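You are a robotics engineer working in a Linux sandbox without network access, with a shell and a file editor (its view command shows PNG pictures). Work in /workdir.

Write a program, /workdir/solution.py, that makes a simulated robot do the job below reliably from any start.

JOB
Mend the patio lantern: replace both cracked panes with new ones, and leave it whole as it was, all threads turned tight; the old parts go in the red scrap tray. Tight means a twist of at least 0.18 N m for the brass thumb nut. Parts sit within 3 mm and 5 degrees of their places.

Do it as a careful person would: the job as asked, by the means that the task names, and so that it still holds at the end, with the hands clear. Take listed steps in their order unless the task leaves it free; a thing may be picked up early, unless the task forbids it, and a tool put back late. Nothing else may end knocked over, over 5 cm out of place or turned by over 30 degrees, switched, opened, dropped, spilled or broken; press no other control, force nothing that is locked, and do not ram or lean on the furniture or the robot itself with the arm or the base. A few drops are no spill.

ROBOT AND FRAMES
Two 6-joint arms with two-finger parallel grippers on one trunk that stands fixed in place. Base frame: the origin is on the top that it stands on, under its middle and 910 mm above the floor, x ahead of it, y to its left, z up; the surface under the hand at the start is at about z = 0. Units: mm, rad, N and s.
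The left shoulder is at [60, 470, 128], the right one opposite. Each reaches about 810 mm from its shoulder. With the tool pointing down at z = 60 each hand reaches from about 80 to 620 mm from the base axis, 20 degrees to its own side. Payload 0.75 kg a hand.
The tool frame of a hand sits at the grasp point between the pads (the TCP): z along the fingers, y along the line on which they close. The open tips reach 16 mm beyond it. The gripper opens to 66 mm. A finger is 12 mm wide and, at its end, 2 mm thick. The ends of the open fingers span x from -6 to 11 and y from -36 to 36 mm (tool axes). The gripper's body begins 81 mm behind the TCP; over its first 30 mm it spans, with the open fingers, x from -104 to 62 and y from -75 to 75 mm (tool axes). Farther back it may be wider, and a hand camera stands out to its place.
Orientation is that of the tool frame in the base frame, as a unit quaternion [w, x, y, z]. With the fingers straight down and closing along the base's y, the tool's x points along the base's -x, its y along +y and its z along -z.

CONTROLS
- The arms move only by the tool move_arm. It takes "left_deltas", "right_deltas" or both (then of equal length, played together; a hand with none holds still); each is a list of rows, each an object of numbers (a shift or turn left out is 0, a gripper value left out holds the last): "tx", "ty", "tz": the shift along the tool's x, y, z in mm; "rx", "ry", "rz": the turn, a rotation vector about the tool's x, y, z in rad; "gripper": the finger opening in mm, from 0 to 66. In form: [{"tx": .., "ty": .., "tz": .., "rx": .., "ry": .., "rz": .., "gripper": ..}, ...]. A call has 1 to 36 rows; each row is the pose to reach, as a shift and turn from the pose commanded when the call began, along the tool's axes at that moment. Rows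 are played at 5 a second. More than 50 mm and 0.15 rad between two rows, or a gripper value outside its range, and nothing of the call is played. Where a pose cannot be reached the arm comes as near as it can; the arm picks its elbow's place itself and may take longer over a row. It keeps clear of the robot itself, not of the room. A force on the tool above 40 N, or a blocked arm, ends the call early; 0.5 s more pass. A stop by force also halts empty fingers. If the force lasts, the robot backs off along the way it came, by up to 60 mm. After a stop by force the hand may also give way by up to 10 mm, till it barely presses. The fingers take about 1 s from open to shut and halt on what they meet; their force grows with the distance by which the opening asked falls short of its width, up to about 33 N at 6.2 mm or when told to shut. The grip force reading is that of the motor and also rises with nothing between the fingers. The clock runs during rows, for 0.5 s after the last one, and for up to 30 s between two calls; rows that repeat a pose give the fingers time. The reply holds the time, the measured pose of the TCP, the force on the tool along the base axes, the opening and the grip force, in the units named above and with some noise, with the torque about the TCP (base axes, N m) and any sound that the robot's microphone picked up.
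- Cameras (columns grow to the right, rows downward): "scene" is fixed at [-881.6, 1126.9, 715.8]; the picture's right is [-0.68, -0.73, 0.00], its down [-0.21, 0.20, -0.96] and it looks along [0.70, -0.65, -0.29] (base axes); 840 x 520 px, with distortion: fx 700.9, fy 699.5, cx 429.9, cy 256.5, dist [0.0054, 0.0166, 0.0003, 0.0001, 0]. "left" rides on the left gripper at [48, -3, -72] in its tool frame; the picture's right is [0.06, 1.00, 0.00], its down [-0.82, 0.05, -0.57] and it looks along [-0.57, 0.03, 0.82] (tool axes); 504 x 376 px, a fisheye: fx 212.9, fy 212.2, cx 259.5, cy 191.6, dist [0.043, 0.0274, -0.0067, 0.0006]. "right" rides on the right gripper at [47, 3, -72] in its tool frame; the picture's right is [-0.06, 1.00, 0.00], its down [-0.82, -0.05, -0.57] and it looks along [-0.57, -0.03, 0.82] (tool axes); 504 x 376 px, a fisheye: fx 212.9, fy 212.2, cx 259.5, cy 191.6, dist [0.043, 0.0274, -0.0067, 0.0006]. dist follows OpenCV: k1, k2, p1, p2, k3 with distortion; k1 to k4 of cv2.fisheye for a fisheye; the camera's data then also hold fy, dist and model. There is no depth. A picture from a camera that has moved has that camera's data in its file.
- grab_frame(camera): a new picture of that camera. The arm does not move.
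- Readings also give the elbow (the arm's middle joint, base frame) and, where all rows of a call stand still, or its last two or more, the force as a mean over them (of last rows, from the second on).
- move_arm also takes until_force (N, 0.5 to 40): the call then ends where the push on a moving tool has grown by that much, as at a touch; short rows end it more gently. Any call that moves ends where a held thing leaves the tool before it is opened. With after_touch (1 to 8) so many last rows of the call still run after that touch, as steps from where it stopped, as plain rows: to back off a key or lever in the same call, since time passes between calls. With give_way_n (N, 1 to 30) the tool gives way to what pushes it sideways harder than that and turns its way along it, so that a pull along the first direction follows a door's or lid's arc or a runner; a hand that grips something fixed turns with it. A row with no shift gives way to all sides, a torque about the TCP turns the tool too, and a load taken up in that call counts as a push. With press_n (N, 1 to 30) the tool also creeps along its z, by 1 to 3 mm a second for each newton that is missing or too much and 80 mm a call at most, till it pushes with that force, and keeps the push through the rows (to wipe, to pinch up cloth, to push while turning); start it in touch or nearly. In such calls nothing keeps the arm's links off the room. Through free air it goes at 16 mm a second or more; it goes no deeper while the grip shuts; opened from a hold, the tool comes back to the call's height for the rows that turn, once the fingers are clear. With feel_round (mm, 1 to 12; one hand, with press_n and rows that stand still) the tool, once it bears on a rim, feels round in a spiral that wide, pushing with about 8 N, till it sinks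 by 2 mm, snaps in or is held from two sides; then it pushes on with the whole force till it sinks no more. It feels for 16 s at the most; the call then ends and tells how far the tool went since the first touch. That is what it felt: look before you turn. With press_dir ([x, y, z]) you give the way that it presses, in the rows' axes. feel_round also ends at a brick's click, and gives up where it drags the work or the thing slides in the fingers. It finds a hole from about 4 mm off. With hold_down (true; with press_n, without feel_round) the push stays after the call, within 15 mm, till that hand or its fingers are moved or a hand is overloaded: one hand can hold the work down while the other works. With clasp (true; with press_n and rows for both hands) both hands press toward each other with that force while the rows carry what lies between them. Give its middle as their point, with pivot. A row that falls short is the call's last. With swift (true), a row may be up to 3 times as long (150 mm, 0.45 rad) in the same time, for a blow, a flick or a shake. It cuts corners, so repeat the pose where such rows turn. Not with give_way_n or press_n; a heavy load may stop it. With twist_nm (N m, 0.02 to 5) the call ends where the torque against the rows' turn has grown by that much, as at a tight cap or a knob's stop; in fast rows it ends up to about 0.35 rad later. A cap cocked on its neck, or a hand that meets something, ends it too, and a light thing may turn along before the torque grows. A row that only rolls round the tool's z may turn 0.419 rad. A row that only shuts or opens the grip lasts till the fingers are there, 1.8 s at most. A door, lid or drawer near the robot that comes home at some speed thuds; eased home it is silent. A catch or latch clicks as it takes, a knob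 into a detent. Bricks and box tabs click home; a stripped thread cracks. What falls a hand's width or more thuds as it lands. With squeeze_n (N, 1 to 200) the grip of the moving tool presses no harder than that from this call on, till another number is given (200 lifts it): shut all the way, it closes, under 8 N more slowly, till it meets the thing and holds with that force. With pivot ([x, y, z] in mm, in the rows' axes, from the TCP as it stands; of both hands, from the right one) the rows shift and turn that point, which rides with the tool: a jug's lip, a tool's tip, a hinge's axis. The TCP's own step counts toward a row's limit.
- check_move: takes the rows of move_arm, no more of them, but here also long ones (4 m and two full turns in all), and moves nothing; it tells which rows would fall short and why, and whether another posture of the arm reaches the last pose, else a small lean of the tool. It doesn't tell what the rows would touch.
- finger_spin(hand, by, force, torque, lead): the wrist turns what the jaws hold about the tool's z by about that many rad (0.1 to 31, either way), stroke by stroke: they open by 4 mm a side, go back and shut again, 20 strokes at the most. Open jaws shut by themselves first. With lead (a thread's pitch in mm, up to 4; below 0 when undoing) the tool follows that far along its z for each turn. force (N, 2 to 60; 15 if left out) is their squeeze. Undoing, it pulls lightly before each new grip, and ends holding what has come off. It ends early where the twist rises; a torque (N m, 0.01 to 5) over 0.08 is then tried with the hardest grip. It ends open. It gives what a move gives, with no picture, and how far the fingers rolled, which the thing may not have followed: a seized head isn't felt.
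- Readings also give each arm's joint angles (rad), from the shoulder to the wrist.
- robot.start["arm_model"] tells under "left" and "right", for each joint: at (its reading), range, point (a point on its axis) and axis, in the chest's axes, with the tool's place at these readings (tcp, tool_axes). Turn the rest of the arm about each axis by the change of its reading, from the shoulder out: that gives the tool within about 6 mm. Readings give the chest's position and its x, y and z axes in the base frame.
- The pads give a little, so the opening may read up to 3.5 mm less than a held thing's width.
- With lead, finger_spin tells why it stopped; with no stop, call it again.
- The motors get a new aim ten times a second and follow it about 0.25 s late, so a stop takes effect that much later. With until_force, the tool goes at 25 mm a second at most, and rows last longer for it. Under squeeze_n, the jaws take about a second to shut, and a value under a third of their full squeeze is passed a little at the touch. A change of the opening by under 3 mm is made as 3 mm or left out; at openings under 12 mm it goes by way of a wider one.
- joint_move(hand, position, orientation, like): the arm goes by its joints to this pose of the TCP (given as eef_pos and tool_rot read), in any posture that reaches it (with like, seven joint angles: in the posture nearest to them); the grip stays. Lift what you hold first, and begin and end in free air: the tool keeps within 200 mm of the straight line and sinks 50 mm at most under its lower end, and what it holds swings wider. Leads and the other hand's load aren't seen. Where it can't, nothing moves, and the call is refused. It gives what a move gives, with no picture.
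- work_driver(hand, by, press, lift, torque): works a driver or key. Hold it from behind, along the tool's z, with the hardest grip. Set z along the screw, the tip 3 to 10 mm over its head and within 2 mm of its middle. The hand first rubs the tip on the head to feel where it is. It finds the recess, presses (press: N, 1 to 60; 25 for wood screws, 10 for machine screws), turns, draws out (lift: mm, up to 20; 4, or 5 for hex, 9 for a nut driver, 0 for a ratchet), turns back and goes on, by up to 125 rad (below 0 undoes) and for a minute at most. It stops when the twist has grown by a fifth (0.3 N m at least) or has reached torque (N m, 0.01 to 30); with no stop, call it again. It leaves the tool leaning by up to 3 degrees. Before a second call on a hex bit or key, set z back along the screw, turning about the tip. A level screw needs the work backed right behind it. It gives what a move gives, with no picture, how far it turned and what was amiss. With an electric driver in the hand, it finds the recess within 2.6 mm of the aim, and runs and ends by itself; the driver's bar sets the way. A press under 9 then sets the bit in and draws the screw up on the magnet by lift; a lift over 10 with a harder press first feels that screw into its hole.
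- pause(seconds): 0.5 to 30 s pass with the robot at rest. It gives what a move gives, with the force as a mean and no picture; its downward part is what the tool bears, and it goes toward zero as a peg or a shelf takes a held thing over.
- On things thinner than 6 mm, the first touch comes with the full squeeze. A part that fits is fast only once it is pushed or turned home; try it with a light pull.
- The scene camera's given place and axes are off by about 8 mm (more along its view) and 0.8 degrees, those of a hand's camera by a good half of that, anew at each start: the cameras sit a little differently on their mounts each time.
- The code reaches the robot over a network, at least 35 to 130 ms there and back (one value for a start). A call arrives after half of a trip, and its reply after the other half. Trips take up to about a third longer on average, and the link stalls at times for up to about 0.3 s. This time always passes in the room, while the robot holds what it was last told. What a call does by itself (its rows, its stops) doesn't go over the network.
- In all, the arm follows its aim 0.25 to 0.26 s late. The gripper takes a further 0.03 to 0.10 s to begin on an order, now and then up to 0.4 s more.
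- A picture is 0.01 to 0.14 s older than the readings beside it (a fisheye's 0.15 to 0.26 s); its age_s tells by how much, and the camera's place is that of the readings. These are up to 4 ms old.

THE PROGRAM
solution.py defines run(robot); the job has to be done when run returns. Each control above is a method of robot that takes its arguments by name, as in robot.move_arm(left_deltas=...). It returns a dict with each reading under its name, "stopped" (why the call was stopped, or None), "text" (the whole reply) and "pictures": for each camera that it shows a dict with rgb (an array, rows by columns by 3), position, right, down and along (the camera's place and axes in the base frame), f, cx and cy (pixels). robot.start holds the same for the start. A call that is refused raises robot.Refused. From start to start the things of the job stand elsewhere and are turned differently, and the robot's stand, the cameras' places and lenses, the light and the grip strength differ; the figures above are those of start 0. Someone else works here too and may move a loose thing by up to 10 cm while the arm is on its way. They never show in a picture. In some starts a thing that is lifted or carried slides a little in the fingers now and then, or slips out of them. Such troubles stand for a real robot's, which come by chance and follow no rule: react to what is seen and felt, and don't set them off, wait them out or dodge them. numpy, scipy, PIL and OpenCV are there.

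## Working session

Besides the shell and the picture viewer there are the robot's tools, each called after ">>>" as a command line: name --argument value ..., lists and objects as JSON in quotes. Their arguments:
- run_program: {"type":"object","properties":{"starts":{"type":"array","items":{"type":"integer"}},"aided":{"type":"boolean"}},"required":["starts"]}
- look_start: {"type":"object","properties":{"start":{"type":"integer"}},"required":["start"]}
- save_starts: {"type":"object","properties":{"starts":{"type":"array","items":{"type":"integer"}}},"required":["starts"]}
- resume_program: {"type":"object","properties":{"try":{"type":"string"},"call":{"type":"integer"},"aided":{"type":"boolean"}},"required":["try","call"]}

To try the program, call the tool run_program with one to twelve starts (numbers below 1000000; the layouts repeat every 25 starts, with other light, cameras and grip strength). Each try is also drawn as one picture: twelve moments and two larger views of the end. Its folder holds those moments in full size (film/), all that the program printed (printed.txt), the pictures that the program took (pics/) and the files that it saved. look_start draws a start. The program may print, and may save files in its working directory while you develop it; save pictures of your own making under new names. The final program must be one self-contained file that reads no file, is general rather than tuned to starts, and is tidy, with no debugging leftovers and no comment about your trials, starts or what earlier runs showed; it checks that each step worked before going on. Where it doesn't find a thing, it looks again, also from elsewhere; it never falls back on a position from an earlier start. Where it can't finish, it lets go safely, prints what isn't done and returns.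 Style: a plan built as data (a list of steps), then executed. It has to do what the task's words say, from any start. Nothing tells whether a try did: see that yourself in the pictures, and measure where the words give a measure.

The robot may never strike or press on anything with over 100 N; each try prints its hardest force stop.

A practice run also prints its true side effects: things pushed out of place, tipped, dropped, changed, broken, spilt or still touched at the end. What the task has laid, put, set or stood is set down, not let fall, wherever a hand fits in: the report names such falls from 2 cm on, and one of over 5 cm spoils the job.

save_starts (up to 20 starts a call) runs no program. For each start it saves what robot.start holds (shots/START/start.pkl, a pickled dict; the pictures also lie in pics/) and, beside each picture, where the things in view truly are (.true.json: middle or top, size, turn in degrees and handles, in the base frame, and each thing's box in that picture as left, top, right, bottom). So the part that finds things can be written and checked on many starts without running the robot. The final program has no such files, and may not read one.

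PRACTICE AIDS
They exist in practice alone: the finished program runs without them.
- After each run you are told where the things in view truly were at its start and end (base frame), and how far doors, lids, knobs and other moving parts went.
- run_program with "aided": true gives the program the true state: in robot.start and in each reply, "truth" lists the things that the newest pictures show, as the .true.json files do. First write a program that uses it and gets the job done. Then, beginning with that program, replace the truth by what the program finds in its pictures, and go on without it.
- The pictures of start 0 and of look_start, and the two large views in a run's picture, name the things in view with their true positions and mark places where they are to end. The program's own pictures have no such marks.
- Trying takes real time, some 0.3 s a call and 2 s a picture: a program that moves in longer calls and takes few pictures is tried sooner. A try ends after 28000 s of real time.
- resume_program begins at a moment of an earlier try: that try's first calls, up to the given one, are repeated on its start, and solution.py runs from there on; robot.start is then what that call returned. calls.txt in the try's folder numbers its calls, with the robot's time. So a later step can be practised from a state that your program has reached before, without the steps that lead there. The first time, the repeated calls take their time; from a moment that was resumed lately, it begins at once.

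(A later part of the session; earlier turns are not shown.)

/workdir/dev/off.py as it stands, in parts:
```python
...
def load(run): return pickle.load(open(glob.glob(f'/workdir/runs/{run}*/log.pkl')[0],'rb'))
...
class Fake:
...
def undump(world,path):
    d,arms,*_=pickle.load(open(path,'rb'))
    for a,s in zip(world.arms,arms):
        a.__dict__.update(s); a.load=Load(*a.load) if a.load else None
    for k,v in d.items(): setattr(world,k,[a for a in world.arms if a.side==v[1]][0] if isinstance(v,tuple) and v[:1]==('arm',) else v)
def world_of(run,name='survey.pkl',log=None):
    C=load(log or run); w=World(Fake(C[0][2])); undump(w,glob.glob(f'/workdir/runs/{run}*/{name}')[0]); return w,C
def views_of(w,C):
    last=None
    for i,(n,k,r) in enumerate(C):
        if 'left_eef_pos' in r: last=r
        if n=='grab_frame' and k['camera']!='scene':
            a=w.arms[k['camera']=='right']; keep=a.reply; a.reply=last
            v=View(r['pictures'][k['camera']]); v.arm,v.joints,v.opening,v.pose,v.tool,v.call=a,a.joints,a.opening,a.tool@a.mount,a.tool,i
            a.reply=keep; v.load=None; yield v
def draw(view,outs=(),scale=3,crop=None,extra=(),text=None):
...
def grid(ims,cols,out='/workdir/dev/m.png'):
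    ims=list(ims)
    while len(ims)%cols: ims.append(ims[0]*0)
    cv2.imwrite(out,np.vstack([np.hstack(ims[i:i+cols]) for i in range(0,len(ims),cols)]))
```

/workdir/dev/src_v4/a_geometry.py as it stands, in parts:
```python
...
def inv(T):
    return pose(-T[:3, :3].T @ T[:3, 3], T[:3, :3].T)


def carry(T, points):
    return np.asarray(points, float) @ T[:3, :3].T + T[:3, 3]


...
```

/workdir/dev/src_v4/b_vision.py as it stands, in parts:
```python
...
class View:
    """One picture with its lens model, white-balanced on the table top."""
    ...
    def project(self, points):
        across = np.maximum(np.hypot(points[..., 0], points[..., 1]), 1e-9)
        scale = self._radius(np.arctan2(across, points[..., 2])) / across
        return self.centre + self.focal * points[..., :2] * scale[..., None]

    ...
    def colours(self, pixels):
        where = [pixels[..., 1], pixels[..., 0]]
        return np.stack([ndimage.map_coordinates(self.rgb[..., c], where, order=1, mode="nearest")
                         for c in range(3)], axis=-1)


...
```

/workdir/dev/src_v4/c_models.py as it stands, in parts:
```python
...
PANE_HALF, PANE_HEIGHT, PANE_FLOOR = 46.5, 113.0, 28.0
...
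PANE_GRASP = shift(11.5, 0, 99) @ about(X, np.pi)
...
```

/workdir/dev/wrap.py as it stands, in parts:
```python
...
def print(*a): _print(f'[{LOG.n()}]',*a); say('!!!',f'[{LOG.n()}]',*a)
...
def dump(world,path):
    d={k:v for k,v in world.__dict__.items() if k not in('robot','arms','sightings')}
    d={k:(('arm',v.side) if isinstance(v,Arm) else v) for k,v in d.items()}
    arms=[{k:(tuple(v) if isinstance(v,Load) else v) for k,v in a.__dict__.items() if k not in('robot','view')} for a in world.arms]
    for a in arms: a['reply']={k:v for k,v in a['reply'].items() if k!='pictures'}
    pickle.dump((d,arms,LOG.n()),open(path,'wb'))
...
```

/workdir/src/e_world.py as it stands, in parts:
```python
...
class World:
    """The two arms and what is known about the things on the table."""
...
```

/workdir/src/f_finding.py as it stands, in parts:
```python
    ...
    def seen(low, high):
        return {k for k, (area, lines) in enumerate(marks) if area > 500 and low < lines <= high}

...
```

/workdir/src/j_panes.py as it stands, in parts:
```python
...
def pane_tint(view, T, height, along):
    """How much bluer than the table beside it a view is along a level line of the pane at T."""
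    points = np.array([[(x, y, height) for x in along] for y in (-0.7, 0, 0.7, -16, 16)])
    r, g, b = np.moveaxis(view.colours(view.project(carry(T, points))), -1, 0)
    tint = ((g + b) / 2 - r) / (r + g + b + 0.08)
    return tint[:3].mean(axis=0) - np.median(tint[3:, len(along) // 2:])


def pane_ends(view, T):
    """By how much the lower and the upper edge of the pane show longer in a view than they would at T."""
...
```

```bash
cd /workdir && awk '/=== STEP 2/{exit} {print}' runs/033_start47/out.txt | cut -c1-200; grep -h misfit runs/03[23]*/out.txt | sed 's/{.*//' | cut -c1-260
```

```text
=== STEP 0 call 0 t 0: survey the table
[20 t24] fit_mount left [-0.3  -2.03 -4.78  0.04  0.2  -0.06] 
[20 t24] fit_mount right [ 2.15 -6.86 -3.09 -0.41  0.16 -0.04] 
[20 t24] recognise left lantern (249.8,-36.7,-18.9 yaw 95.7 tilt 2.5) q 0.90 n 101 <patio lantern [220.0, -55.0, 85.0] 92.0 0> 
[20 t24] recognise right lantern (219.5,-48.5,-3.7 yaw 97.3 tilt 3.8) q 0.99 n 117 <patio lantern [220.0, -55.0, 85.0] 92.0 0> (1.7s)
[20 t24] recognise left block NONE<pane block [225.0, -339.0, 17.0] 58.0 0> 
[20 t24] recognise left block NONE<pane block [225.0, -339.0, 17.0] 58.0 0> 
[20 t24] recognise left block NONE<pane block [225.0, -339.0, 17.0] 58.0 0> 
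[20 t24] recognise right block (226.6,-340.7,-1.0 yaw 58.3 tilt 0.4) q 0.98 n 52 <pane block [225.0, -339.0, 17.0] 58.0 0> 
[20 t24] recognise left tray (214.6,203.2,-1.9 yaw 57.8 tilt 0.3) q 0.93 n 94 <red scrap tray [220.0, 202.0, 15.0] 57.0 0> 
[20 t24] recognise right tray NONE<red scrap tray [220.0, 202.0, 15.0] 57.0 0> 
[20 t24] recognise right tray NONE<red scrap tray [220.0, 202.0, 15.0] 57.0 0> 
[20 t24] recognise right tray NONE<red scrap tray [220.0, 202.0, 15.0] 57.0 0> 
[24 t42] recognise left lantern (202.5,-50.0,13.9 yaw 90.9 tilt 1.8) q 0.98 n 215 <patio lantern [220.0, -55.0, 85.0] 92.0 0> (2.4s)
[28 t54] recognise left lantern (225.3,-58.1,1.1 yaw 91.7 tilt 0.3) q 0.95 n 196 <patio lantern [220.0, -55.0, 85.0] 92.0 0> 
[31 t60] recognise left lantern (222.9,-57.7,0.5 yaw 91.6 tilt 0.2) q 0.96 n 200 <patio lantern [220.0, -55.0, 85.0] 92.0 0> 
[34 t67] recognise left lantern (222.6,-57.5,0.4 yaw 91.4 tilt 0.2) q 0.96 n 191 <patio lantern [220.0, -55.0, 85.0] 92.0 0> 
[38 t76] recognise left lantern (223.1,-58.4,0.4 yaw 91.7 tilt 0.0) q 0.99 n 198 <patio lantern [220.0, -55.0, 85.0] 92.0 0> 
[41 t81] recognise left lantern (223.1,-58.4,0.5 yaw 91.6 tilt 0.1) q 0.98 n 213 <patio lantern [220.0, -55.0, 85.0] 92.0 0> 
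[44 t88] recognise left tray (224.9,199.1,-1.5 yaw 56.6 tilt 0.2) q 0.95 n 161 <red scrap tray [220.0, 202.0, 15.0] 57.0 0> 
[44 t88] fit_mount left [-0.42 -2.05 -4.91 -0.01  0.27 -0.05] 
[48 t101] recognise right lantern (237.0,-55.3,-2.2 yaw 90.8 tilt 1.6) q 0.96 n 205 <patio lantern [220.0, -55.0, 85.0] 92.0 0> 
[52 t112] recognise right lantern (222.8,-58.9,-1.8 yaw 90.7 tilt 1.2) q 0.89 n 185 <patio lantern [220.0, -55.0, 85.0] 92.0 0> 
[56 t123] recognise right lantern (220.1,-56.4,1.9 yaw 90.9 tilt 0.2) q 0.96 n 217 <patio lantern [220.0, -55.0, 85.0] 92.0 0> 
[59 t131] recognise right lantern (221.4,-57.7,-0.7 yaw 90.9 tilt 1.0) q 0.86 n 176 <patio lantern [220.0, -55.0, 85.0] 92.0 0> 
[62 t139] recognise right lantern (218.3,-53.6,1.0 yaw 91.4 tilt 0.5) q 0.87 n 180 <patio lantern [220.0, -55.0, 85.0] 92.0 0> 
[65 t147] recognise right lantern (219.4,-54.7,0.7 yaw 90.6 tilt 0.3) q 0.88 n 197 <patio lantern [220.0, -55.0, 85.0] 92.0 0> 
[68 t155] recognise right block (218.3,-339.4,1.1 yaw 56.4 tilt 1.3) q 0.91 n 86 <pane block [225.0, -339.0, 17.0] 58.0 0> 
[68 t155] fit_mount right [ 2.16 -6.86 -3.31 -0.47  0.16 -0.04] 
misfit [2.41 1.58 1.7  3.7  1.7  1.9  1.93 2.26 1.72 1.93 1.66 2.02 4.16 1.5  3.72 3.9  1.84 1.8 ] [array([ 0.04, -0.03, -0.3 , -2.02, -1.02,  3.75]), array([-2.13, -0.03, -0.65,  2.59,  3.57,  5.2 ])
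=== STEP 1 call 68 t 155: find the cracked panes
[68 t155] crack_marks 1:1148/0.20 (1.2s)
[68 t155] crack_marks 3:1103/0.05 (1.1s)
[68 t155] crack_marks 0:371/0.54 (1.2s)
[68 t155] crack_marks 1:2294/0.32 (1.1s)
[68 t155] crack_marks 1:3087/0.38 (1.0s)
[68 t155] crack_marks 1:2158/0.34 (1.2s)
[68 t155] crack_marks 1:2364/0.53 (1.1s)
[68 t155] crack_marks 3:2060/0.04 (1.3s)
[68 t155] crack_marks 0:344/0.35 (1.3s)
[68 t155] crack_marks 3:2103/0.04 (1.2s)
[68 t155] crack_marks 3:2252/0.03 
[68 t155] crack_marks 0:3585/0.37 (1.2s)
cracked {0, 1}
misfit [0.99 1.34 0.61 5.66 3.06 1.29 0.8  0.88 0.52 1.23 0.77 0.7  0.93 0.77 1.33 1.16 1.   1.75 3.6 ] [array([ 0.29, -0.02,  0.08, -0.59,  0.91,  1.96]), array([-0.95, -0.39,  0.29,  2.07,  1.  ,  3.29])] 
misfit [0.61 0.61 2.45 0.29 0.89 0.42] [array([-0.21,  0.1 , -1.21, -1.43, -0.07,  1.17]), array([ 0.39,  0.66, -0.36, -0.32,  0.57, -2.2 ])] 
misfit [1.13 1.75 0.79 3.83 5.14 1.02 1.27 1.69 0.63 1.14 0.79 1.86 1.29 0.52 0.8  0.93 0.92 1.18 0.86] [array([-0.46,  0.13, -0.14,  0.27, -1.89, -0.08]), array([-1.43, -0.18,  0.19,  2.18,  0.48, -1.26])] 
misfit [1.24 0.98 0.96 4.04 1.68 1.03 1.59 1.25 1.26 1.47 0.76 1.19 0.82 1.57 0.97 0.72 1.78 1.58 2.26] [array([ 0.41,  0.18, -0.01, -0.46, -1.29, -0.4 ]), array([ 0.55,  0.39, -0.28, -0.84, -2.1 , -3.15])] 
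misfit [2.65 1.02 6.25 3.57 1.5  1.03 0.85 1.38 0.84 1.75 1.17 1.45 1.76 2.66 2.01 1.36 2.99 1.   0.94] [array([ 0.25,  0.75, -0.16,  2.82,  2.29,  0.35]), array([ 0.3 ,  0.59, -0.76,  1.07, -1.49,  4.98])] 
misfit [2.14 1.29 1.48 2.52 3.05 1.07 1.14 1.21 0.66 1.28 1.27 1.22 1.13 0.99 1.69 1.11 0.66 1.32 0.56] [array([-0.15,  0.32, -0.46,  1.5 ,  0.38, -0.05]), array([-0.56, -0.07,  0.13,  1.87, -1.1 , -5.42])] 
misfit [2.42 1.6  1.09 4.04 1.99 1.61 0.68 1.5  0.94 1.63 1.2  1.28 1.85 1.42 1.25 1.52 1.58 1.55 0.91] [array([ 0.1 ,  0.22, -0.18,  1.03,  2.25,  3.47]), array([-1.03, -0.18, -0.09,  3.72,  1.08,  0.57])] 
misfit [0.83 1.31 0.68 2.54 1.59 0.93 1.63 1.53 1.15 1.48 0.87 0.82 1.08 1.13 1.15 0.95 0.94 0.76] [array([ 0.17,  0.63, -0.84, -0.91,  0.45, -1.98]), array([ 0.9 ,  0.31, -0.19, -3.21,  0.16, -0.12])] 
misfit [1.44 1.05 0.64 5.81 1.25 1.04 0.8  1.19 0.67 2.19 1.77 1.16 4.52 1.27 1.49 1.63 0.96 0.91 0.76 1.12] [array([ 0.58,  0.3 , -0.25, -1.82, -1.29,  1.2 ]), array([-0.5 ,  0.06,  0.06, -0.37,  0.07, -3.92])] 
misfit [1.09 0.95 1.15 4.25 1.51 1.24 1.8  1.62 1.34 1.69 0.72 1.41 1.05 2.42 0.87 1.2  1.61 1.62 2.57] [array([ 0.44,  0.19,  0.02, -0.46, -1.3 , -0.36]), array([ 0.53,  0.39, -0.27, -0.84, -2.12, -3.18])] 
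misfit [3.22 1.95 1.68 4.86 2.95 1.49 1.51 1.97 1.83 1.62 1.28 4.45 2.67 2.03 1.43 1.8  1.78 1.73 1.68] [array([ 1.79, -0.77,  0.7 , -5.2 , -0.29, -2.49]), array([-1.14, -0.28,  0.31,  1.55,  1.47,  0.36])] 
misfit [1.45 1.23 0.97 4.79 5.81 0.87 1.68 1.1  0.73 0.57 1.71 2.74 1.01 1.41 0.68 0.95 2.07 0.83 1.29] [array([ 0.09, -0.17, -0.04, -0.36, -0.05,  1.88]), array([-0.58,  0.11, -0.03,  0.79,  0.94, -2.99])] 
misfit [1.58 1.13 0.95 3.65 3.33 1.29 0.77 2.11 0.72 1.42 2.21 2.49 1.62 2.09 1.54 1.22 1.66 0.9  1.22] [array([ 0.18,  0.08, -0.58,  0.11,  1.14,  2.05]), array([-0.99, -0.33, -0.24,  3.22, -0.19,  1.61])] 
misfit [1.77 0.86 1.08 5.54 5.17 1.15 0.79 0.64 1.03 0.57 1.29 3.42 0.82 0.87 0.53 0.96 0.7  0.6  0.81] [array([ 0.  , -0.22,  0.09,  0.2 , -0.21,  3.95]), array([-0.6 ,  0.28, -0.42,  1.48,  0.72,  2.19])] 
misfit [2.41 1.58 1.7  3.7  1.7  1.9  1.93 2.26 1.72 1.93 1.66 2.02 4.16 1.5  3.72 3.9  1.84 1.8 ] [array([ 0.04, -0.03, -0.3 , -2.02, -1.02,  3.75]), array([-2.13, -0.03, -0.65,  2.59,  3.57,  5.2 ])] 
misfit [1.85 1.57 0.66 2.73 1.19 0.5  0.97 0.56 1.15 0.72 1.75 0.71 1.79 0.72 0.76 1.17 1.31 0.92] [array([ 0.22,  0.04, -0.08, -2.04,  0.05,  0.56]), array([ 0.19,  0.34, -0.17, -2.47,  2.76,  5.03])] 
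misfit [2.13 1.48 0.88 4.   6.81 2.5  0.93 1.78 1.68 0.49 1.25 2.22 0.92 0.92 1.21 0.74 0.92 0.66 1.07] [array([ 0.33, -0.08, -0.31, -0.92, -0.17, -0.33]), array([ 0.72,  0.37, -0.67, -2.36,  0.08,  4.66])] 
```

```bash
cd /workdir && awk '/=== STEP 2/,/=== STEP 9/' runs/033_start47/out.txt | grep -E "STEP|recognise|measure_load|touch_down|approach" | cut -c1-220;  awk '/=== STEP 11/,/=== STEP 13/' runs/033_start47/out.txt | grep -E "STEP|recognise|measure_load|touch_down|approach" | cut -c1-220
```

```text
=== STEP 2 call 68 t 155: walk the lantern within reach
[72 t192] recognise right lantern (220.7,-54.7,2.0 yaw 90.6 tilt 0.1) q 0.93 n 254 <patio lantern [220.0, -55.0, 85.0] 92.0 0> 
[73 t196] approach right lantern at (220.7,-54.2,194.0 yaw 60.6 tilt 0.0) err [-0.33 -0.07 -0.04  0.09 -0.13  0.04] q [ 1.24  0.3   1.29 -0.05  1.5   0.05] 
[86 t218] recognise right lantern (241.9,-107.0,1.9 yaw 53.4 tilt 0.4) q 0.94 n 254 <patio lantern [242.0, -106.0, 85.0] 55.0 0> 
=== STEP 3 call 86 t 218: take off the first nut
[91 t229] recognise right lantern (241.1,-106.8,2.1 yaw 53.1 tilt 0.3) q 1.00 n 118 <patio lantern [242.0, -106.0, 85.0] 55.0 0> 
[93 t233] approach right lantern at (230.2,-32.3,177.1 yaw -93.7 tilt 0.0) err [-0.44 -0.04  0.18  0.12 -0.07  0.04] q [ 1.24  0.39  1.21 -0.04  1.49  2.74] 
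[127 t316] measure_load True first nut in hand [-1.68 -0.21 18.07 -0.1   2.49 -0.11] 
[138 t329] touch_down 2.8 at (299.6,-590.2,2.8 yaw -0.2 tilt 0.2) 
[143 t336] recognise right first nut (298.6,-590.3,2.8 yaw -0.0 tilt 0.0) q 0.91 n 34 <brass thumb nut [254.0, -179.0, 165.0] 55.0 0> <brass thumb nut [308.0, -585.0, 9.0] -113.0 0> 
=== STEP 4 call 143 t 336: take off the second nut
[148 t349] recognise right lantern (240.6,-104.6,3.0 yaw 53.8 tilt 0.3) q 1.00 n 219 <patio lantern [241.0, -106.0, 85.0] 55.0 0> 
[150 t353] approach right lantern at (251.5,-178.7,178.2 yaw -104.8 tilt 0.0) err [ 0.1  -0.17 -0.3  -0.08 -0.02  0.24] q [ 1.03 -0.02  1.77 -0.05  1.34  2.73] 
[187 t439] measure_load True second nut in hand [-0.96 -0.28 18.74  0.23  0.6   0.  ] 
[197 t450] touch_down 3.2 at (368.7,-590.1,3.2 yaw -0.2 tilt 0.2) 
[202 t457] recognise right second nut (368.1,-590.0,2.5 yaw -0.0 tilt 0.0) q 0.95 n 36 <brass thumb nut [378.0, -583.0, 9.0] -114.0 0> <brass thumb nut [308.0, -585.0, 9.0] -113.0 0> 
=== STEP 5 call 202 t 457: take off the roof
[207 t469] recognise right lantern (241.2,-105.6,2.1 yaw 53.7 tilt 0.3) q 1.00 n 214 <patio lantern [241.0, -106.0, 85.0] 55.0 0> 
[208 t473] approach right lantern at (240.4,-105.5,198.1 yaw 98.7 tilt 0.0) err [-0.02 -0.23  0.3  -0.17  0.24 -0.09] q [ 1.15  0.17  1.47 -0.05  1.46 -0.7 ] 
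[217 t492] measure_load True roof in hand [-0.03 -0.07 42.17  0.36  0.06 44.98] 
[230 t506] touch_down 2.3 at (401.1,-240.0,2.3 yaw -0.3 tilt 0.6) 
[235 t514] recognise right roof (400.9,-241.3,2.9 yaw -0.4 tilt 0.7) q 1.00 n 212 <lantern roof [403.0, -237.0, 36.0] 1.0 0> 
=== STEP 6 call 235 t 514: take off the frame
[239 t520] recognise right lantern (241.2,-105.3,1.8 yaw 53.8 tilt 0.1) q 0.80 n 330 <patio lantern [241.0, -106.0, 85.0] 55.0 0> 
[240 t524] approach right lantern at (283.9,-136.7,160.3 yaw 53.8 tilt 0.0) err [ 0.06 -0.13  1.02  0.1   0.11 -0.07] q [ 1.02  0.16  1.61 -0.05  1.32 -0.05] 
[249 t545] measure_load True frame in hand [-0.68 52.99 14.13 -0.05 -0.29  0.15] 
[258 t555] touch_down 5.2 at (379.0,-451.0,5.3 yaw 30.2 tilt 0.1) 
[263 t562] recognise right frame (379.0,-451.4,3.2 yaw 30.0 tilt 0.4) q 1.00 n 296 <lantern frame [386.0, -445.0, 5.0] 31.0 0> 
=== STEP 7 call 263 t 562: scrap the first cracked pane
[266 t570] recognise left tray (223.6,199.5,-3.0 yaw 56.3 tilt 0.3) q 0.96 n 149 <red scrap tray [220.0, 202.0, 15.0] 57.0 0> 
[274 t590] recognise right lantern (241.8,-105.6,3.4 yaw 53.8 tilt 0.4) q 0.97 n 196 <patio lantern [241.0, -106.0, 85.0] 55.0 0> 
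[276 t595] approach right lantern at (274.7,-143.7,130.7 yaw 53.8 tilt 0.0) err [-0.06 -0.03 -0.1   0.15 -0.02  0.01] q [ 1.03  0.15  1.72 -0.05  1.22 -0.04] (1.4s)
[302 t655] touch_down 3.5 at (154.5,132.8,4.4 yaw 131.7 tilt 45.2) 
[308 t669] recognise left tray (223.1,199.8,-0.8 yaw 56.3 tilt 0.2) q 0.94 n 166 <red scrap tray [220.0, 202.0, 15.0] 57.0 0> 
=== STEP 8 call 309 t 673: scrap the second cracked pane
[312 t681] recognise right tray (226.3,201.3,-2.1 yaw 56.0 tilt 0.4) q 0.93 n 183 <red scrap tray [220.0, 202.0, 15.0] 57.0 0> 
[316 t687] recognise right lantern (240.6,-106.5,2.5 yaw 53.9 tilt 0.3) q 0.94 n 200 <patio lantern [241.0, -106.0, 85.0] 55.0 0> 
[318 t692] approach right lantern at (261.0,-58.6,129.2 yaw -36.1 tilt 0.0) err [ 0.34 -0.14  0.54  0.06  0.08  0.21] q [ 1.15  0.37  1.41 -0.04  1.32  1.66] 
[342 t747] touch_down 5.3 at (155.7,149.4,11.2 yaw 116.0 tilt 45.2) 
[348 t760] recognise left tray (223.4,200.3,-1.2 yaw 56.3 tilt 0.2) q 0.94 n 166 <red scrap tray [220.0, 202.0, 15.0] 57.0 0> 
=== STEP 9 call 349 t 765: fit the first new pane
=== STEP 11 call 820 t 1392: put back the frame
[824 t1398] recognise right lantern (241.0,-106.1,3.3 yaw 53.7 tilt 0.4) q 0.89 n 182 <patio lantern [241.0, -106.0, 85.0] 55.0 0> 
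[828 t1406] recognise right frame (378.6,-451.3,3.6 yaw 30.1 tilt 0.6) q 1.00 n 291 <lantern frame [386.0, -445.0, 5.0] 31.0 0> 
[835 t1418] approach right frame at (332.8,-478.0,16.5 yaw -59.9 tilt 0.0) err [-0.17 -2.   -2.17  0.02  0.19  0.53] q [ 0.   -0.01  2.36 -0.04  0.74  0.93] 
[841 t1431] measure_load True frame in hand [  0.55  53.    16.09   0.63  -0.97 -89.87] 
=== STEP 12 call 875 t 1468: put back the roof
[878 t1473] recognise right lantern (241.7,-107.3,1.6 yaw 53.7 tilt 0.5) q 0.77 n 322 <patio lantern [241.0, -106.0, 85.0] 55.0 0> 
[883 t1482] recognise right roof (433.0,-316.5,3.5 yaw -1.3 tilt 0.4) q 1.00 n 178 <lantern roof [437.0, -311.0, 36.0] 0.0 0> 
[887 t1491] recognise right roof (433.0,-316.7,2.9 yaw -1.3 tilt 0.6) q 1.00 n 213 <lantern roof [437.0, -311.0, 36.0] 0.0 0> 
[891 t1499] approach right roof at (433.0,-316.7,44.0 yaw 133.7 tilt 0.0) err [ 0.69 -0.2  -0.36  0.34 -0.2   0.1 ] q [ 0.42  0.3   1.82 -0.04  0.97 -2.04] (1.4s)
[897 t1514] measure_load True roof in hand [ -1.     0.19  41.44   0.75   0.83 134.94] 
=== STEP 13 call 924 t 1544: put back the first nut
```

```bash
cd /workdir && cat > dev/t50.py <<'EOF'
exec(open('/workdir/dev/off.py').read())
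run=sys.argv[1]; calls=list(map(int,sys.argv[2:]))
w,C=world_of(run,'step9.pkl')
ims=[]
for v in views_of(w,C):
    if v.call in calls:
        T=inv(PANE_GRASP@v.arm.mount)
        pts=[(x,0,0) for x in np.arange(26.5,47,5)]+[(46.5,0,z) for z in np.arange(0,114,16)]+[(x,0,113) for x in np.arange(36.5,47,5)]
        px=v.project(carry(T,pts))
        e=pane_ends(v,T)
        along=np.arange(28,66,1.); print(v.call,e,(pane_tint(v,T,0,along)*100).round(1))
        along=np.arange(34,54,1.); print('   up',(pane_tint(v,T,113,along)*100).round(1))
        ims.append(draw(v,scale=3,crop=(190,0,330,300),extra=px,text=f'{v.call} {e[0]:.1f} {e[1]:.1f}'))
grid(ims,len(ims))
EOF
python3 dev/t50.py 033_start47 360 406 429 588
```

```text
360 (np.float64(-0.25), np.float64(3.0)) [ 5.4  5.4  5.3  5.2  5.   4.8  4.8  4.8  4.7  4.6  4.3  4.2  4.   3.7  3.5  3.4  3.   2.4  1.7  0.6 -0.1 -0.3 -0.6 -0.3 -0.3 -0.3 -0.2 -0.1 -0.  -0.  -0.2 -0.2 -0.1 -0.1 -0.3 -0.3 -0.3
 -0.3]
   up [7.2 7.6 7.1 7.2 7.1 7.1 7.  7.2 7.2 7.1 7.2 7.2 6.1 5.2 4.4 3.6 2.6 1.8 1.  0.5]
406 (np.float64(-3.0), np.float64(2.5)) [ 4.9  4.8  4.8  4.7  4.5  4.3  4.1  4.1  3.9  3.8  3.7  3.7  3.4  3.   2.5  1.7  0.8  0.2 -0.2 -0.4 -0.2 -0.3 -0.4 -0.4 -0.4 -0.3 -0.2 -0.1 -0.1 -0.1 -0.2 -0.3 -0.2 -0.3 -0.1 -0.1 -0.2
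 -0.2]
   up [7.5 7.3 6.9 7.  7.  6.9 6.9 7.  6.9 6.2 6.  5.8 5.2 4.6 3.7 2.8 1.9 1.  0.5 0.2]
429 (np.float64(-2.75), np.float64(2.75)) [ 5.   4.9  4.8  4.5  4.5  4.5  4.4  4.2  3.9  3.8  3.7  3.6  3.4  3.   2.6  1.9  1.1  0.2 -0.3 -0.4 -0.3 -0.3 -0.4 -0.3 -0.2 -0.3 -0.3 -0.2 -0.2 -0.1 -0.2 -0.2 -0.3 -0.2 -0.3 -0.3 -0.3
 -0.3]
   up [7.5 7.5 6.9 7.  7.  6.9 7.  7.1 7.2 6.8 6.4 6.  5.4 4.8 4.  3.2 2.2 1.4 0.8 0.3]
588 (np.float64(1.0), np.float64(1.25)) [ 5.3  5.2  4.9  4.8  4.9  4.8  4.7  4.6  4.8  4.9  4.8  4.6  4.2  3.8  3.7  3.5  3.2  2.8  2.4  1.9  1.   0.3 -0.1 -0.1 -0.1 -0.  -0.  -0.1 -0.2 -0.2 -0.2 -0.2 -0.2 -0.2 -0.2 -0.3 -0.3
 -0.1]
   up [7.5 7.6 7.1 7.1 7.1 7.  7.1 7.2 6.9 6.3 6.2 6.2 5.9 5.2 4.1 3.2 2.2 1.5 0.8 0.4]
```

View /workdir/dev/m.png

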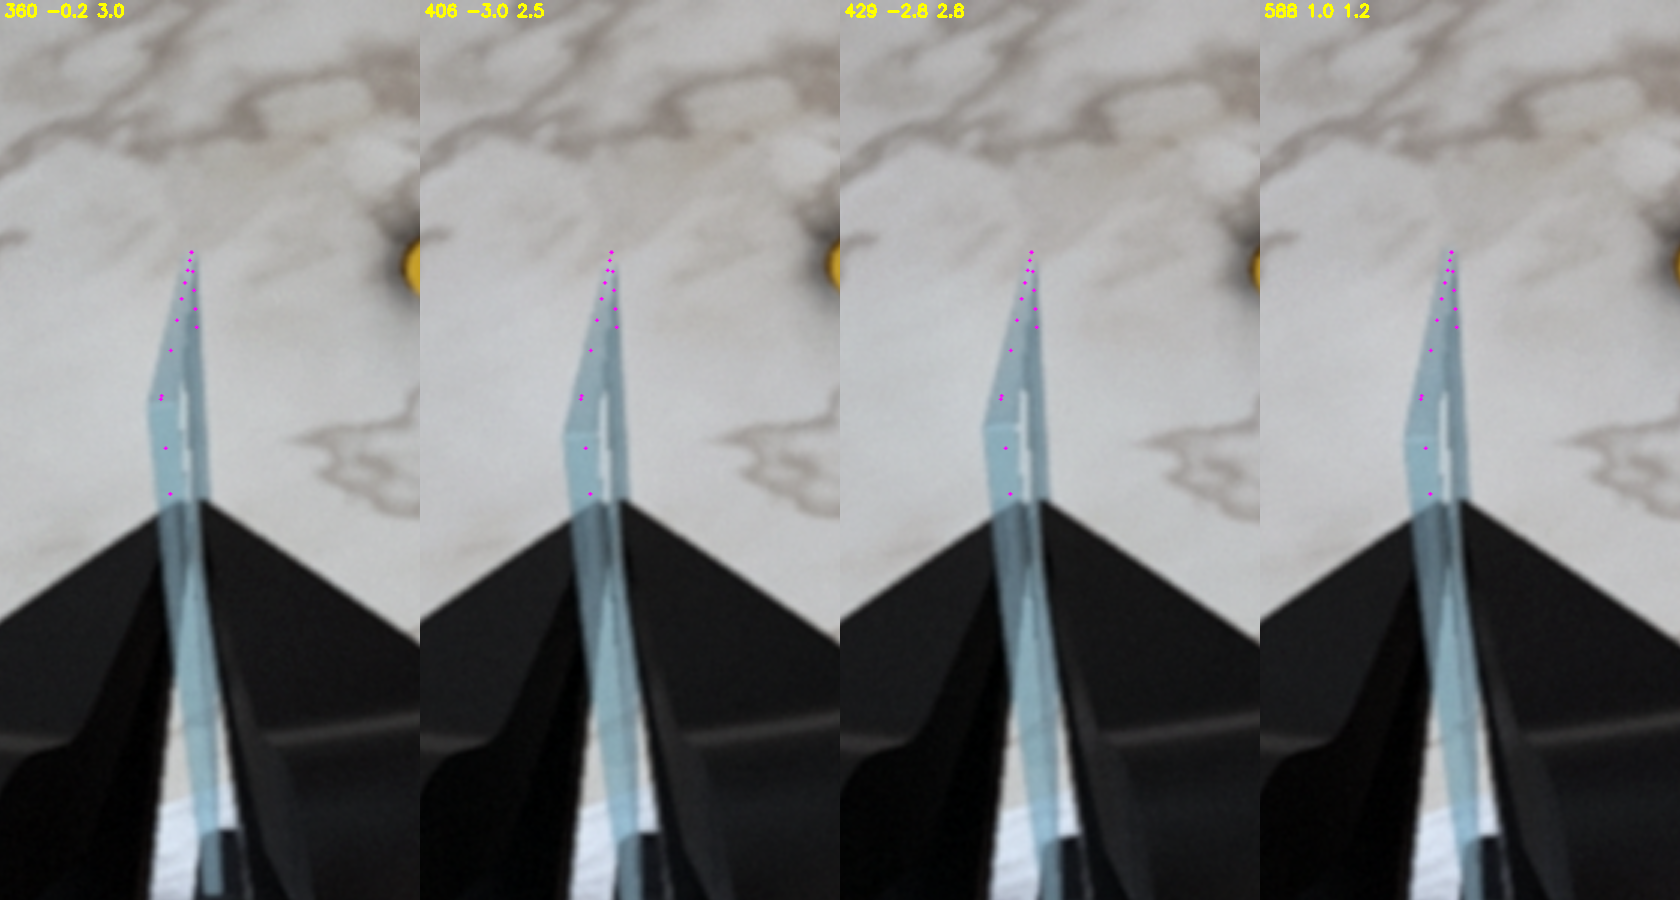

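```bash
cd /workdir && cat > dev/t51.py <<'EOF'
exec(open('/workdir/dev/off.py').read())
import re
S=[]
for d in sorted(glob.glob('/workdir/runs/027*')+glob.glob('/workdir/runs/03[23]*')):
    run=d.split('/')[-1]
    if not glob.glob(d+'/step9.pkl'): continue
    calls=[int(m.group(1)) for l in open(d+'/out.txt') for m in [re.match(r'\[(\d+) t\d+\] pane_ends',l)] if m]
    C=pickle.load(open(d+'/log.pkl','rb')); w=World(Fake(C[0][2])); undump(w,d+'/step9.pkl')
    last=None
    for i,(n,k,r) in enumerate(C):
        if 'left_eef_pos' in r: last=r
        if i in calls:
            a=w.arms[k['camera']=='right']
            S.append((run,i,r['pictures'][k['camera']],a.mount.copy()))
pickle.dump(S,open('/workdir/dev/panes.pkl','wb')); print(len(S))
EOF
python3 dev/t51.py; cat > dev/t52.py <<'EOF'
exec(open('/workdir/dev/off.py').read())
S=pickle.load(open('/workdir/dev/panes.pkl','rb'))
ims=[]; seen=set()
for run,i,pic,mount in S:
    if run in seen: continue
    seen.add(run)
    v=View(pic); T=inv(PANE_GRASP@mount); e=pane_ends(v,T)
    c=v.project(carry(T,(46.5,0,113))); px=v.project(carry(T,[(46.5+e[1],0,113),(46.5+e[0],0,0)]))
    x,y=int(c[0]),int(c[1])
    ims.append(draw(v,scale=4,crop=(x-24,y-65,x+24,y+45),extra=px,text=f'{run[9:]} y{mount[1,3]:.1f}'))
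grid(ims,8)
EOF
python3 dev/t52.py
```

```text
86
```

View /workdir/dev/m.png

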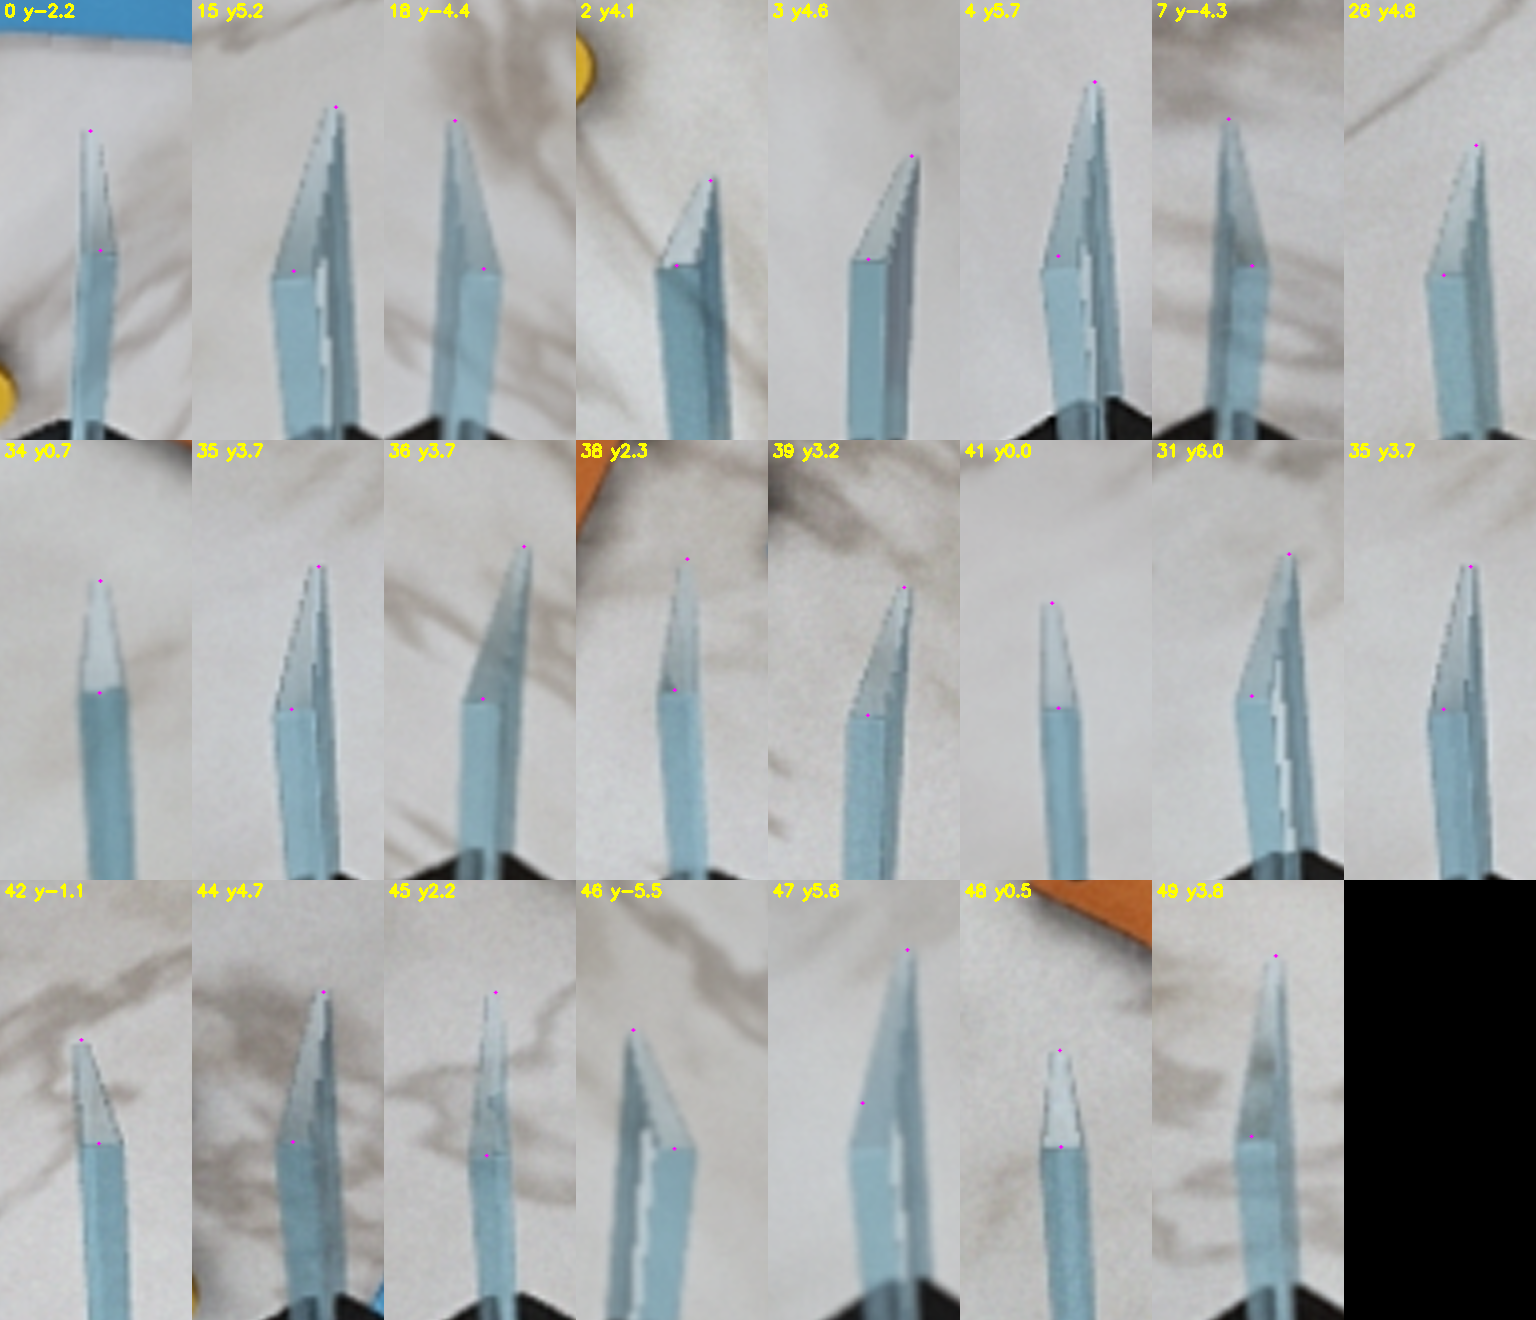

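```bash
cd /workdir && cat > dev/t53.py <<'EOF'
exec(open('/workdir/dev/off.py').read())
S=pickle.load(open('/workdir/dev/panes.pkl','rb'))
def upper2(view,T,share,sig=3):
    along=np.arange(34,54,0.25)
    side=0.5*np.sign(inv(T)[1,3])*min(abs(inv(T)[1,3])/3,1)
    pts=np.array([[(x,y+side,PANE_HEIGHT) for x in along] for y in (-0.6,0,0.6)])
    r,g,b=np.moveaxis(view.colours(view.project(carry(T,pts))),-1,0)
    tint=((g+b)/2-r).mean(axis=0)
    fall=-ndimage.gaussian_filter1d(tint,sig,order=1)
    peaks=(fall==ndimage.maximum_filter1d(fall,7))&(fall>share*fall.max())
    return along[np.argmax(peaks)]-PANE_HALF
ims=[]
for run,i,pic,mount in S:
    v=View(pic); T=inv(PANE_GRASP@mount); e=pane_ends(v,T)
    u=[upper2(v,T,s) for s in (0.99,0.5,0.4,0.3)]
    if np.ptp([e[1],*u])>0.8:
        print(run,i,np.array(e),np.array(u))
        c=v.project(carry(T,(46.5,0,113))); px=v.project(carry(T,[(46.5+u[2],0,113),(46.5+e[0],0,0),(46.5+e[1],3,113)]))
        x,y=int(c[0]),int(c[1])
        ims.append(draw(v,scale=4,crop=(x-24,y-65,x+24,y+45),extra=px,text=f'{run[9:]} {i}'))
grid(ims[:24],8)
EOF
python3 dev/t53.py
```

```text
027_start4 419 [0.25 0.5 ] [ 4.5  -0.25 -0.25 -0.25]
032_start38 469 [ 3.5  -0.75] [-2.25 -2.25 -2.25 -2.25]
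033_start47 360 [-0.25  3.  ] [ 3.75 -0.25 -0.25 -0.25]
033_start47 383 [-1.25  3.25] [ 4.75 -1.5  -1.5  -1.5 ]
033_start47 406 [-3.   2.5] [ 3.75  3.75  3.75 -3.75]
033_start47 429 [-2.75  2.75] [ 3.75  3.75  3.75 -2.5 ]
033_start47 454 [-2.75  2.5 ] [ 4.    4.    4.   -3.75]
033_start47 477 [-2.25  3.  ] [ 4.5  4.5  4.5 -2.5]
033_start47 506 [-2.    2.75] [4.5 4.5 4.5 4.5]
033_start47 534 [-2.5  2.5] [ 3.5   3.5   3.5  -3.25]
033_start47 561 [-2.    2.75] [ 3.75  3.75  3.75 -3.  ]
033_start47 588 [1.   1.25] [ 4.5  4.5  4.5 -4. ]
033_start47 644 [-1.25  1.75] [ 3.5 -2.  -2.  -2. ]
033_start47 668 [-3.5  1.5] [4. 4. 4. 4.]
033_start47 695 [-3.  2.] [ 3.25  3.25  3.25 -4.25]
033_start47 717 [-4.25  1.5 ] [ 2.25  2.25  2.25 -6.  ]
033_start47 742 [-5.  -0.5] [2.25 2.25 2.25 2.25]
```

View /workdir/dev/m.png

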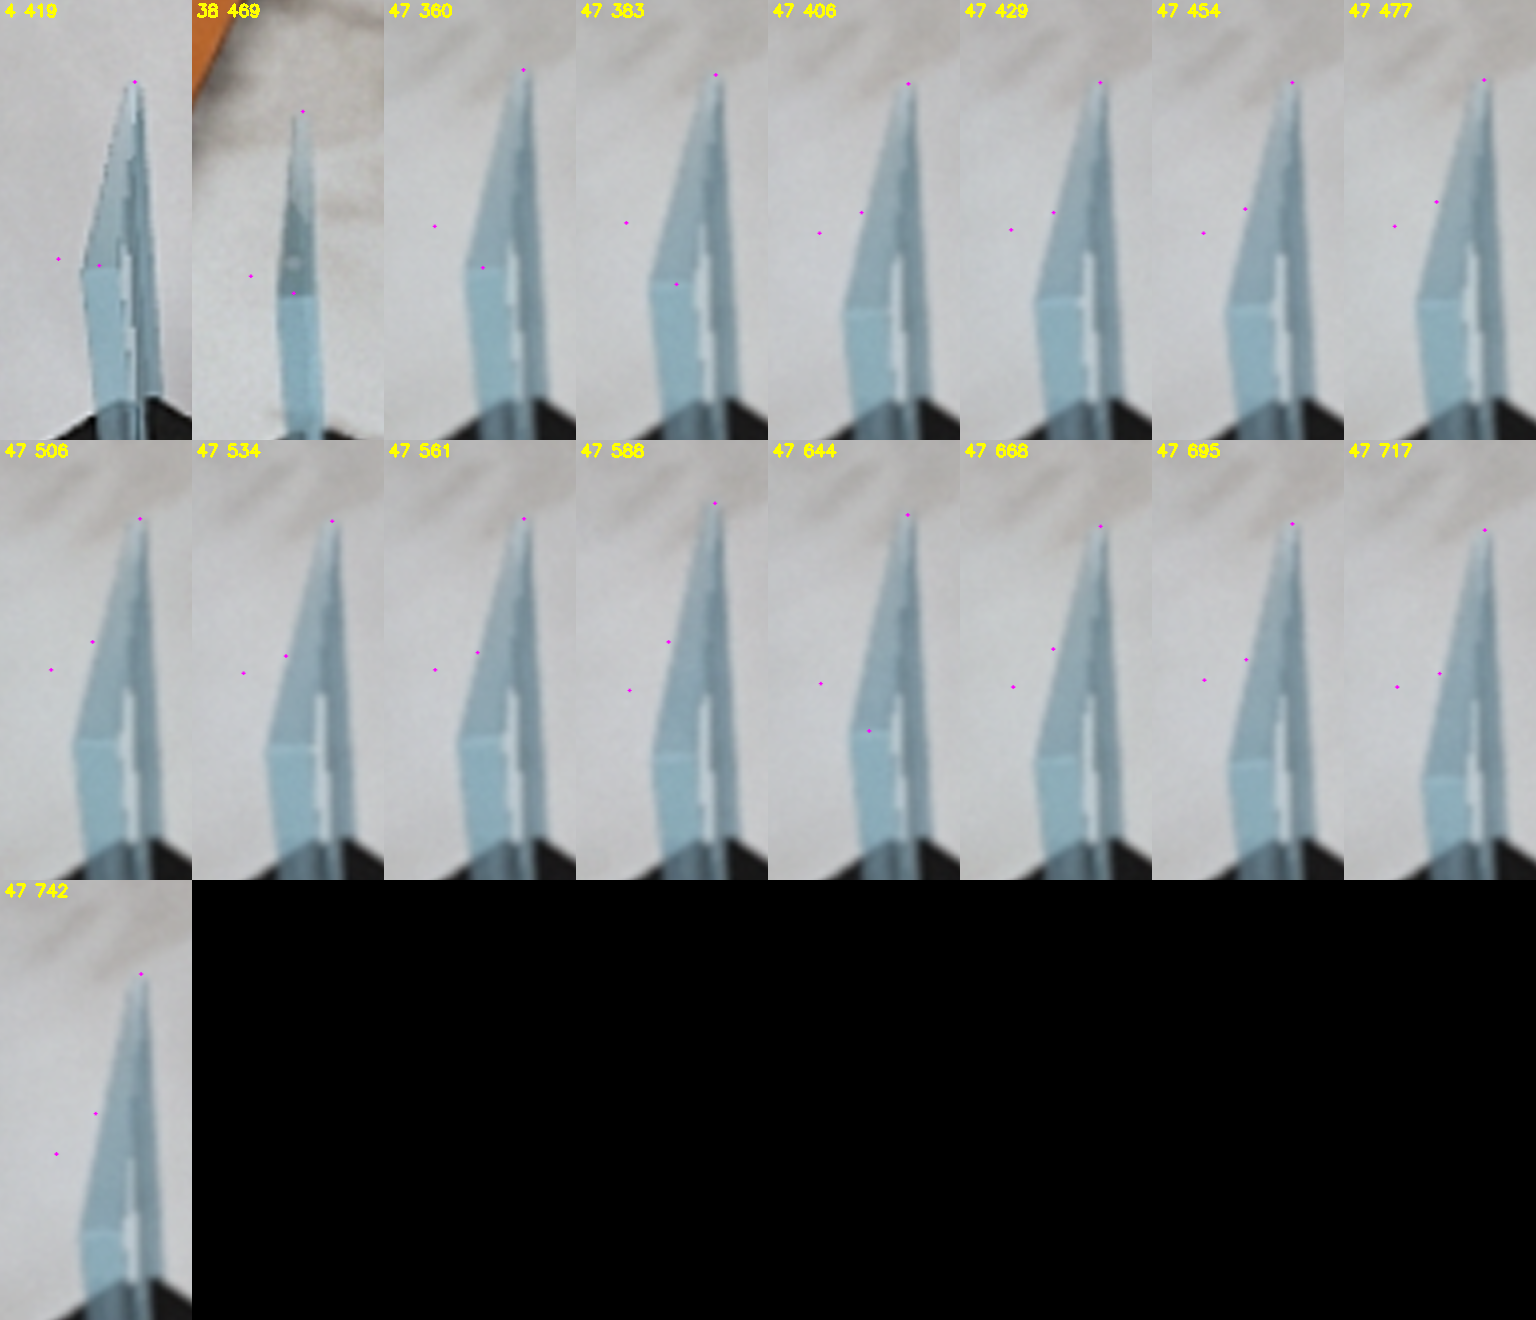

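```bash
cd /workdir && cat > dev/t53.py <<'EOF'
exec(open('/workdir/dev/off.py').read())
S=pickle.load(open('/workdir/dev/panes.pkl','rb'))
def tints(view,T,height,along,across):
    points=np.array([[(x,y,height) for x in along] for y in across])
    r,g,b=np.moveaxis(view.colours(view.project(carry(T,points))),-1,0)
    return ((g+b)/2-r)/(r+g+b+0.08)
def upper2(view,T,k,ret=False):
    along=np.arange(34,54,0.25)
    tint=tints(view,T,PANE_HEIGHT,along,np.arange(-0.75,0.8,0.25))
    sideways,fall=np.gradient(ndimage.gaussian_filter(tint,(0,2.5)))
    s=-fall.mean(axis=0)-k*np.abs(sideways.mean(axis=0))
    if ret: 
        j=s.argmax(); o=s.copy(); o[max(j-7,0):j+8]=-1; return o.max()/s.max()
    return along[np.argmax(s)]-PANE_HALF
ims=[];R=[]
for run,i,pic,mount in S:
    v=View(pic); T=inv(PANE_GRASP@mount); e=pane_ends(v,T)
    u=[upper2(v,T,s) for s in (0.4,0.5,0.6,0.8)]
    R.append([upper2(v,T,s,True) for s in (0.4,0.5,0.6,0.8)])
    if np.ptp([e[1],*u])>0.8:
        print(run,i,np.array(e),np.array(u),np.array(R[-1]))
print(np.sort(R,axis=0)[-8:])
EOF
python3 dev/t53.py
```

```text
027_start4 419 [0.25 0.5 ] [-0.25 -0.5  -0.5  -0.5 ] [0.67 0.64 0.61 0.53]
033_start46 416 [11.75 -2.75] [-3.   -3.    5.5   5.75] [ 0.24  0.47 -5.64 15.68]
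033_start47 360 [-0.25  3.  ] [-0.5  -0.5  -0.75 -0.75] [ 0.06  0.   -0.07 -0.27]
033_start47 383 [-1.25  3.25] [-0.75 -0.75 -0.75 -0.75] [ 0.14  0.04 -0.05 -0.23]
033_start47 406 [-3.   2.5] [-3.75 -2.5  -2.5  -2.5 ] [ 0.75  0.39  0.19 -0.17]
033_start47 429 [-2.75  2.75] [-1.75 -1.75 -1.75 -1.75] [ 0.23  0.1  -0.01 -0.23]
033_start47 454 [-2.75  2.5 ] [-2.25 -2.25 -2.25 -2.25] [ 0.65  0.39  0.12 -0.37]
033_start47 477 [-2.25  3.  ] [-1.25 -1.25 -1.25 -1.25] [ 0.11 -0.08 -0.24 -0.56]
033_start47 506 [-2.    2.75] [-1.75 -1.75 -1.75 -1.75] [ 0.25 -0.01 -0.25 -0.52]
033_start47 534 [-2.5  2.5] [-2.25 -2.25 -2.25 -2.25] [ 0.5   0.33  0.15 -0.2 ]
033_start47 561 [-2.    2.75] [-1.5 -1.5 -1.5 -1.5] [ 0.54  0.36  0.17 -0.21]
033_start47 588 [1.   1.25] [-4.25 -4.25 -4.25 -4.  ] [ 0.25  0.12 -0.02 -0.39]
033_start47 644 [-1.25  1.75] [-2.5 -2.5 -2.5 -2.5] [0.34 0.32 0.3  0.26]
033_start47 668 [-3.5  1.5] [-3. -3. -3. -3.] [ 0.72  0.33 -0.01 -0.06]
033_start47 695 [-3.  2.] [-2.5  -2.75 -3.   -3.  ] [ 0.43  0.28  0.02 -0.08]
033_start47 717 [-4.25  1.5 ] [-6.  -6.  -4.5 -4.5] [ 0.45  0.33 -0.03 -0.5 ]
033_start47 742 [-5.  -0.5] [-3.75  6.5   6.5   6.5 ] [0.95 0.68 0.59 0.43]
[[ 0.45  0.33  0.22  0.25]
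 [ 0.5   0.36  0.25  0.25]
 [ 0.54  0.36  0.29  0.26]
 [ 0.65  0.39  0.3   0.3 ]
 [ 0.67  0.39  0.3   0.34]
 [ 0.72  0.47  0.35  0.43]
 [ 0.75  0.64  0.59  0.53]
 [ 0.95  0.68  0.61 15.68]]
```

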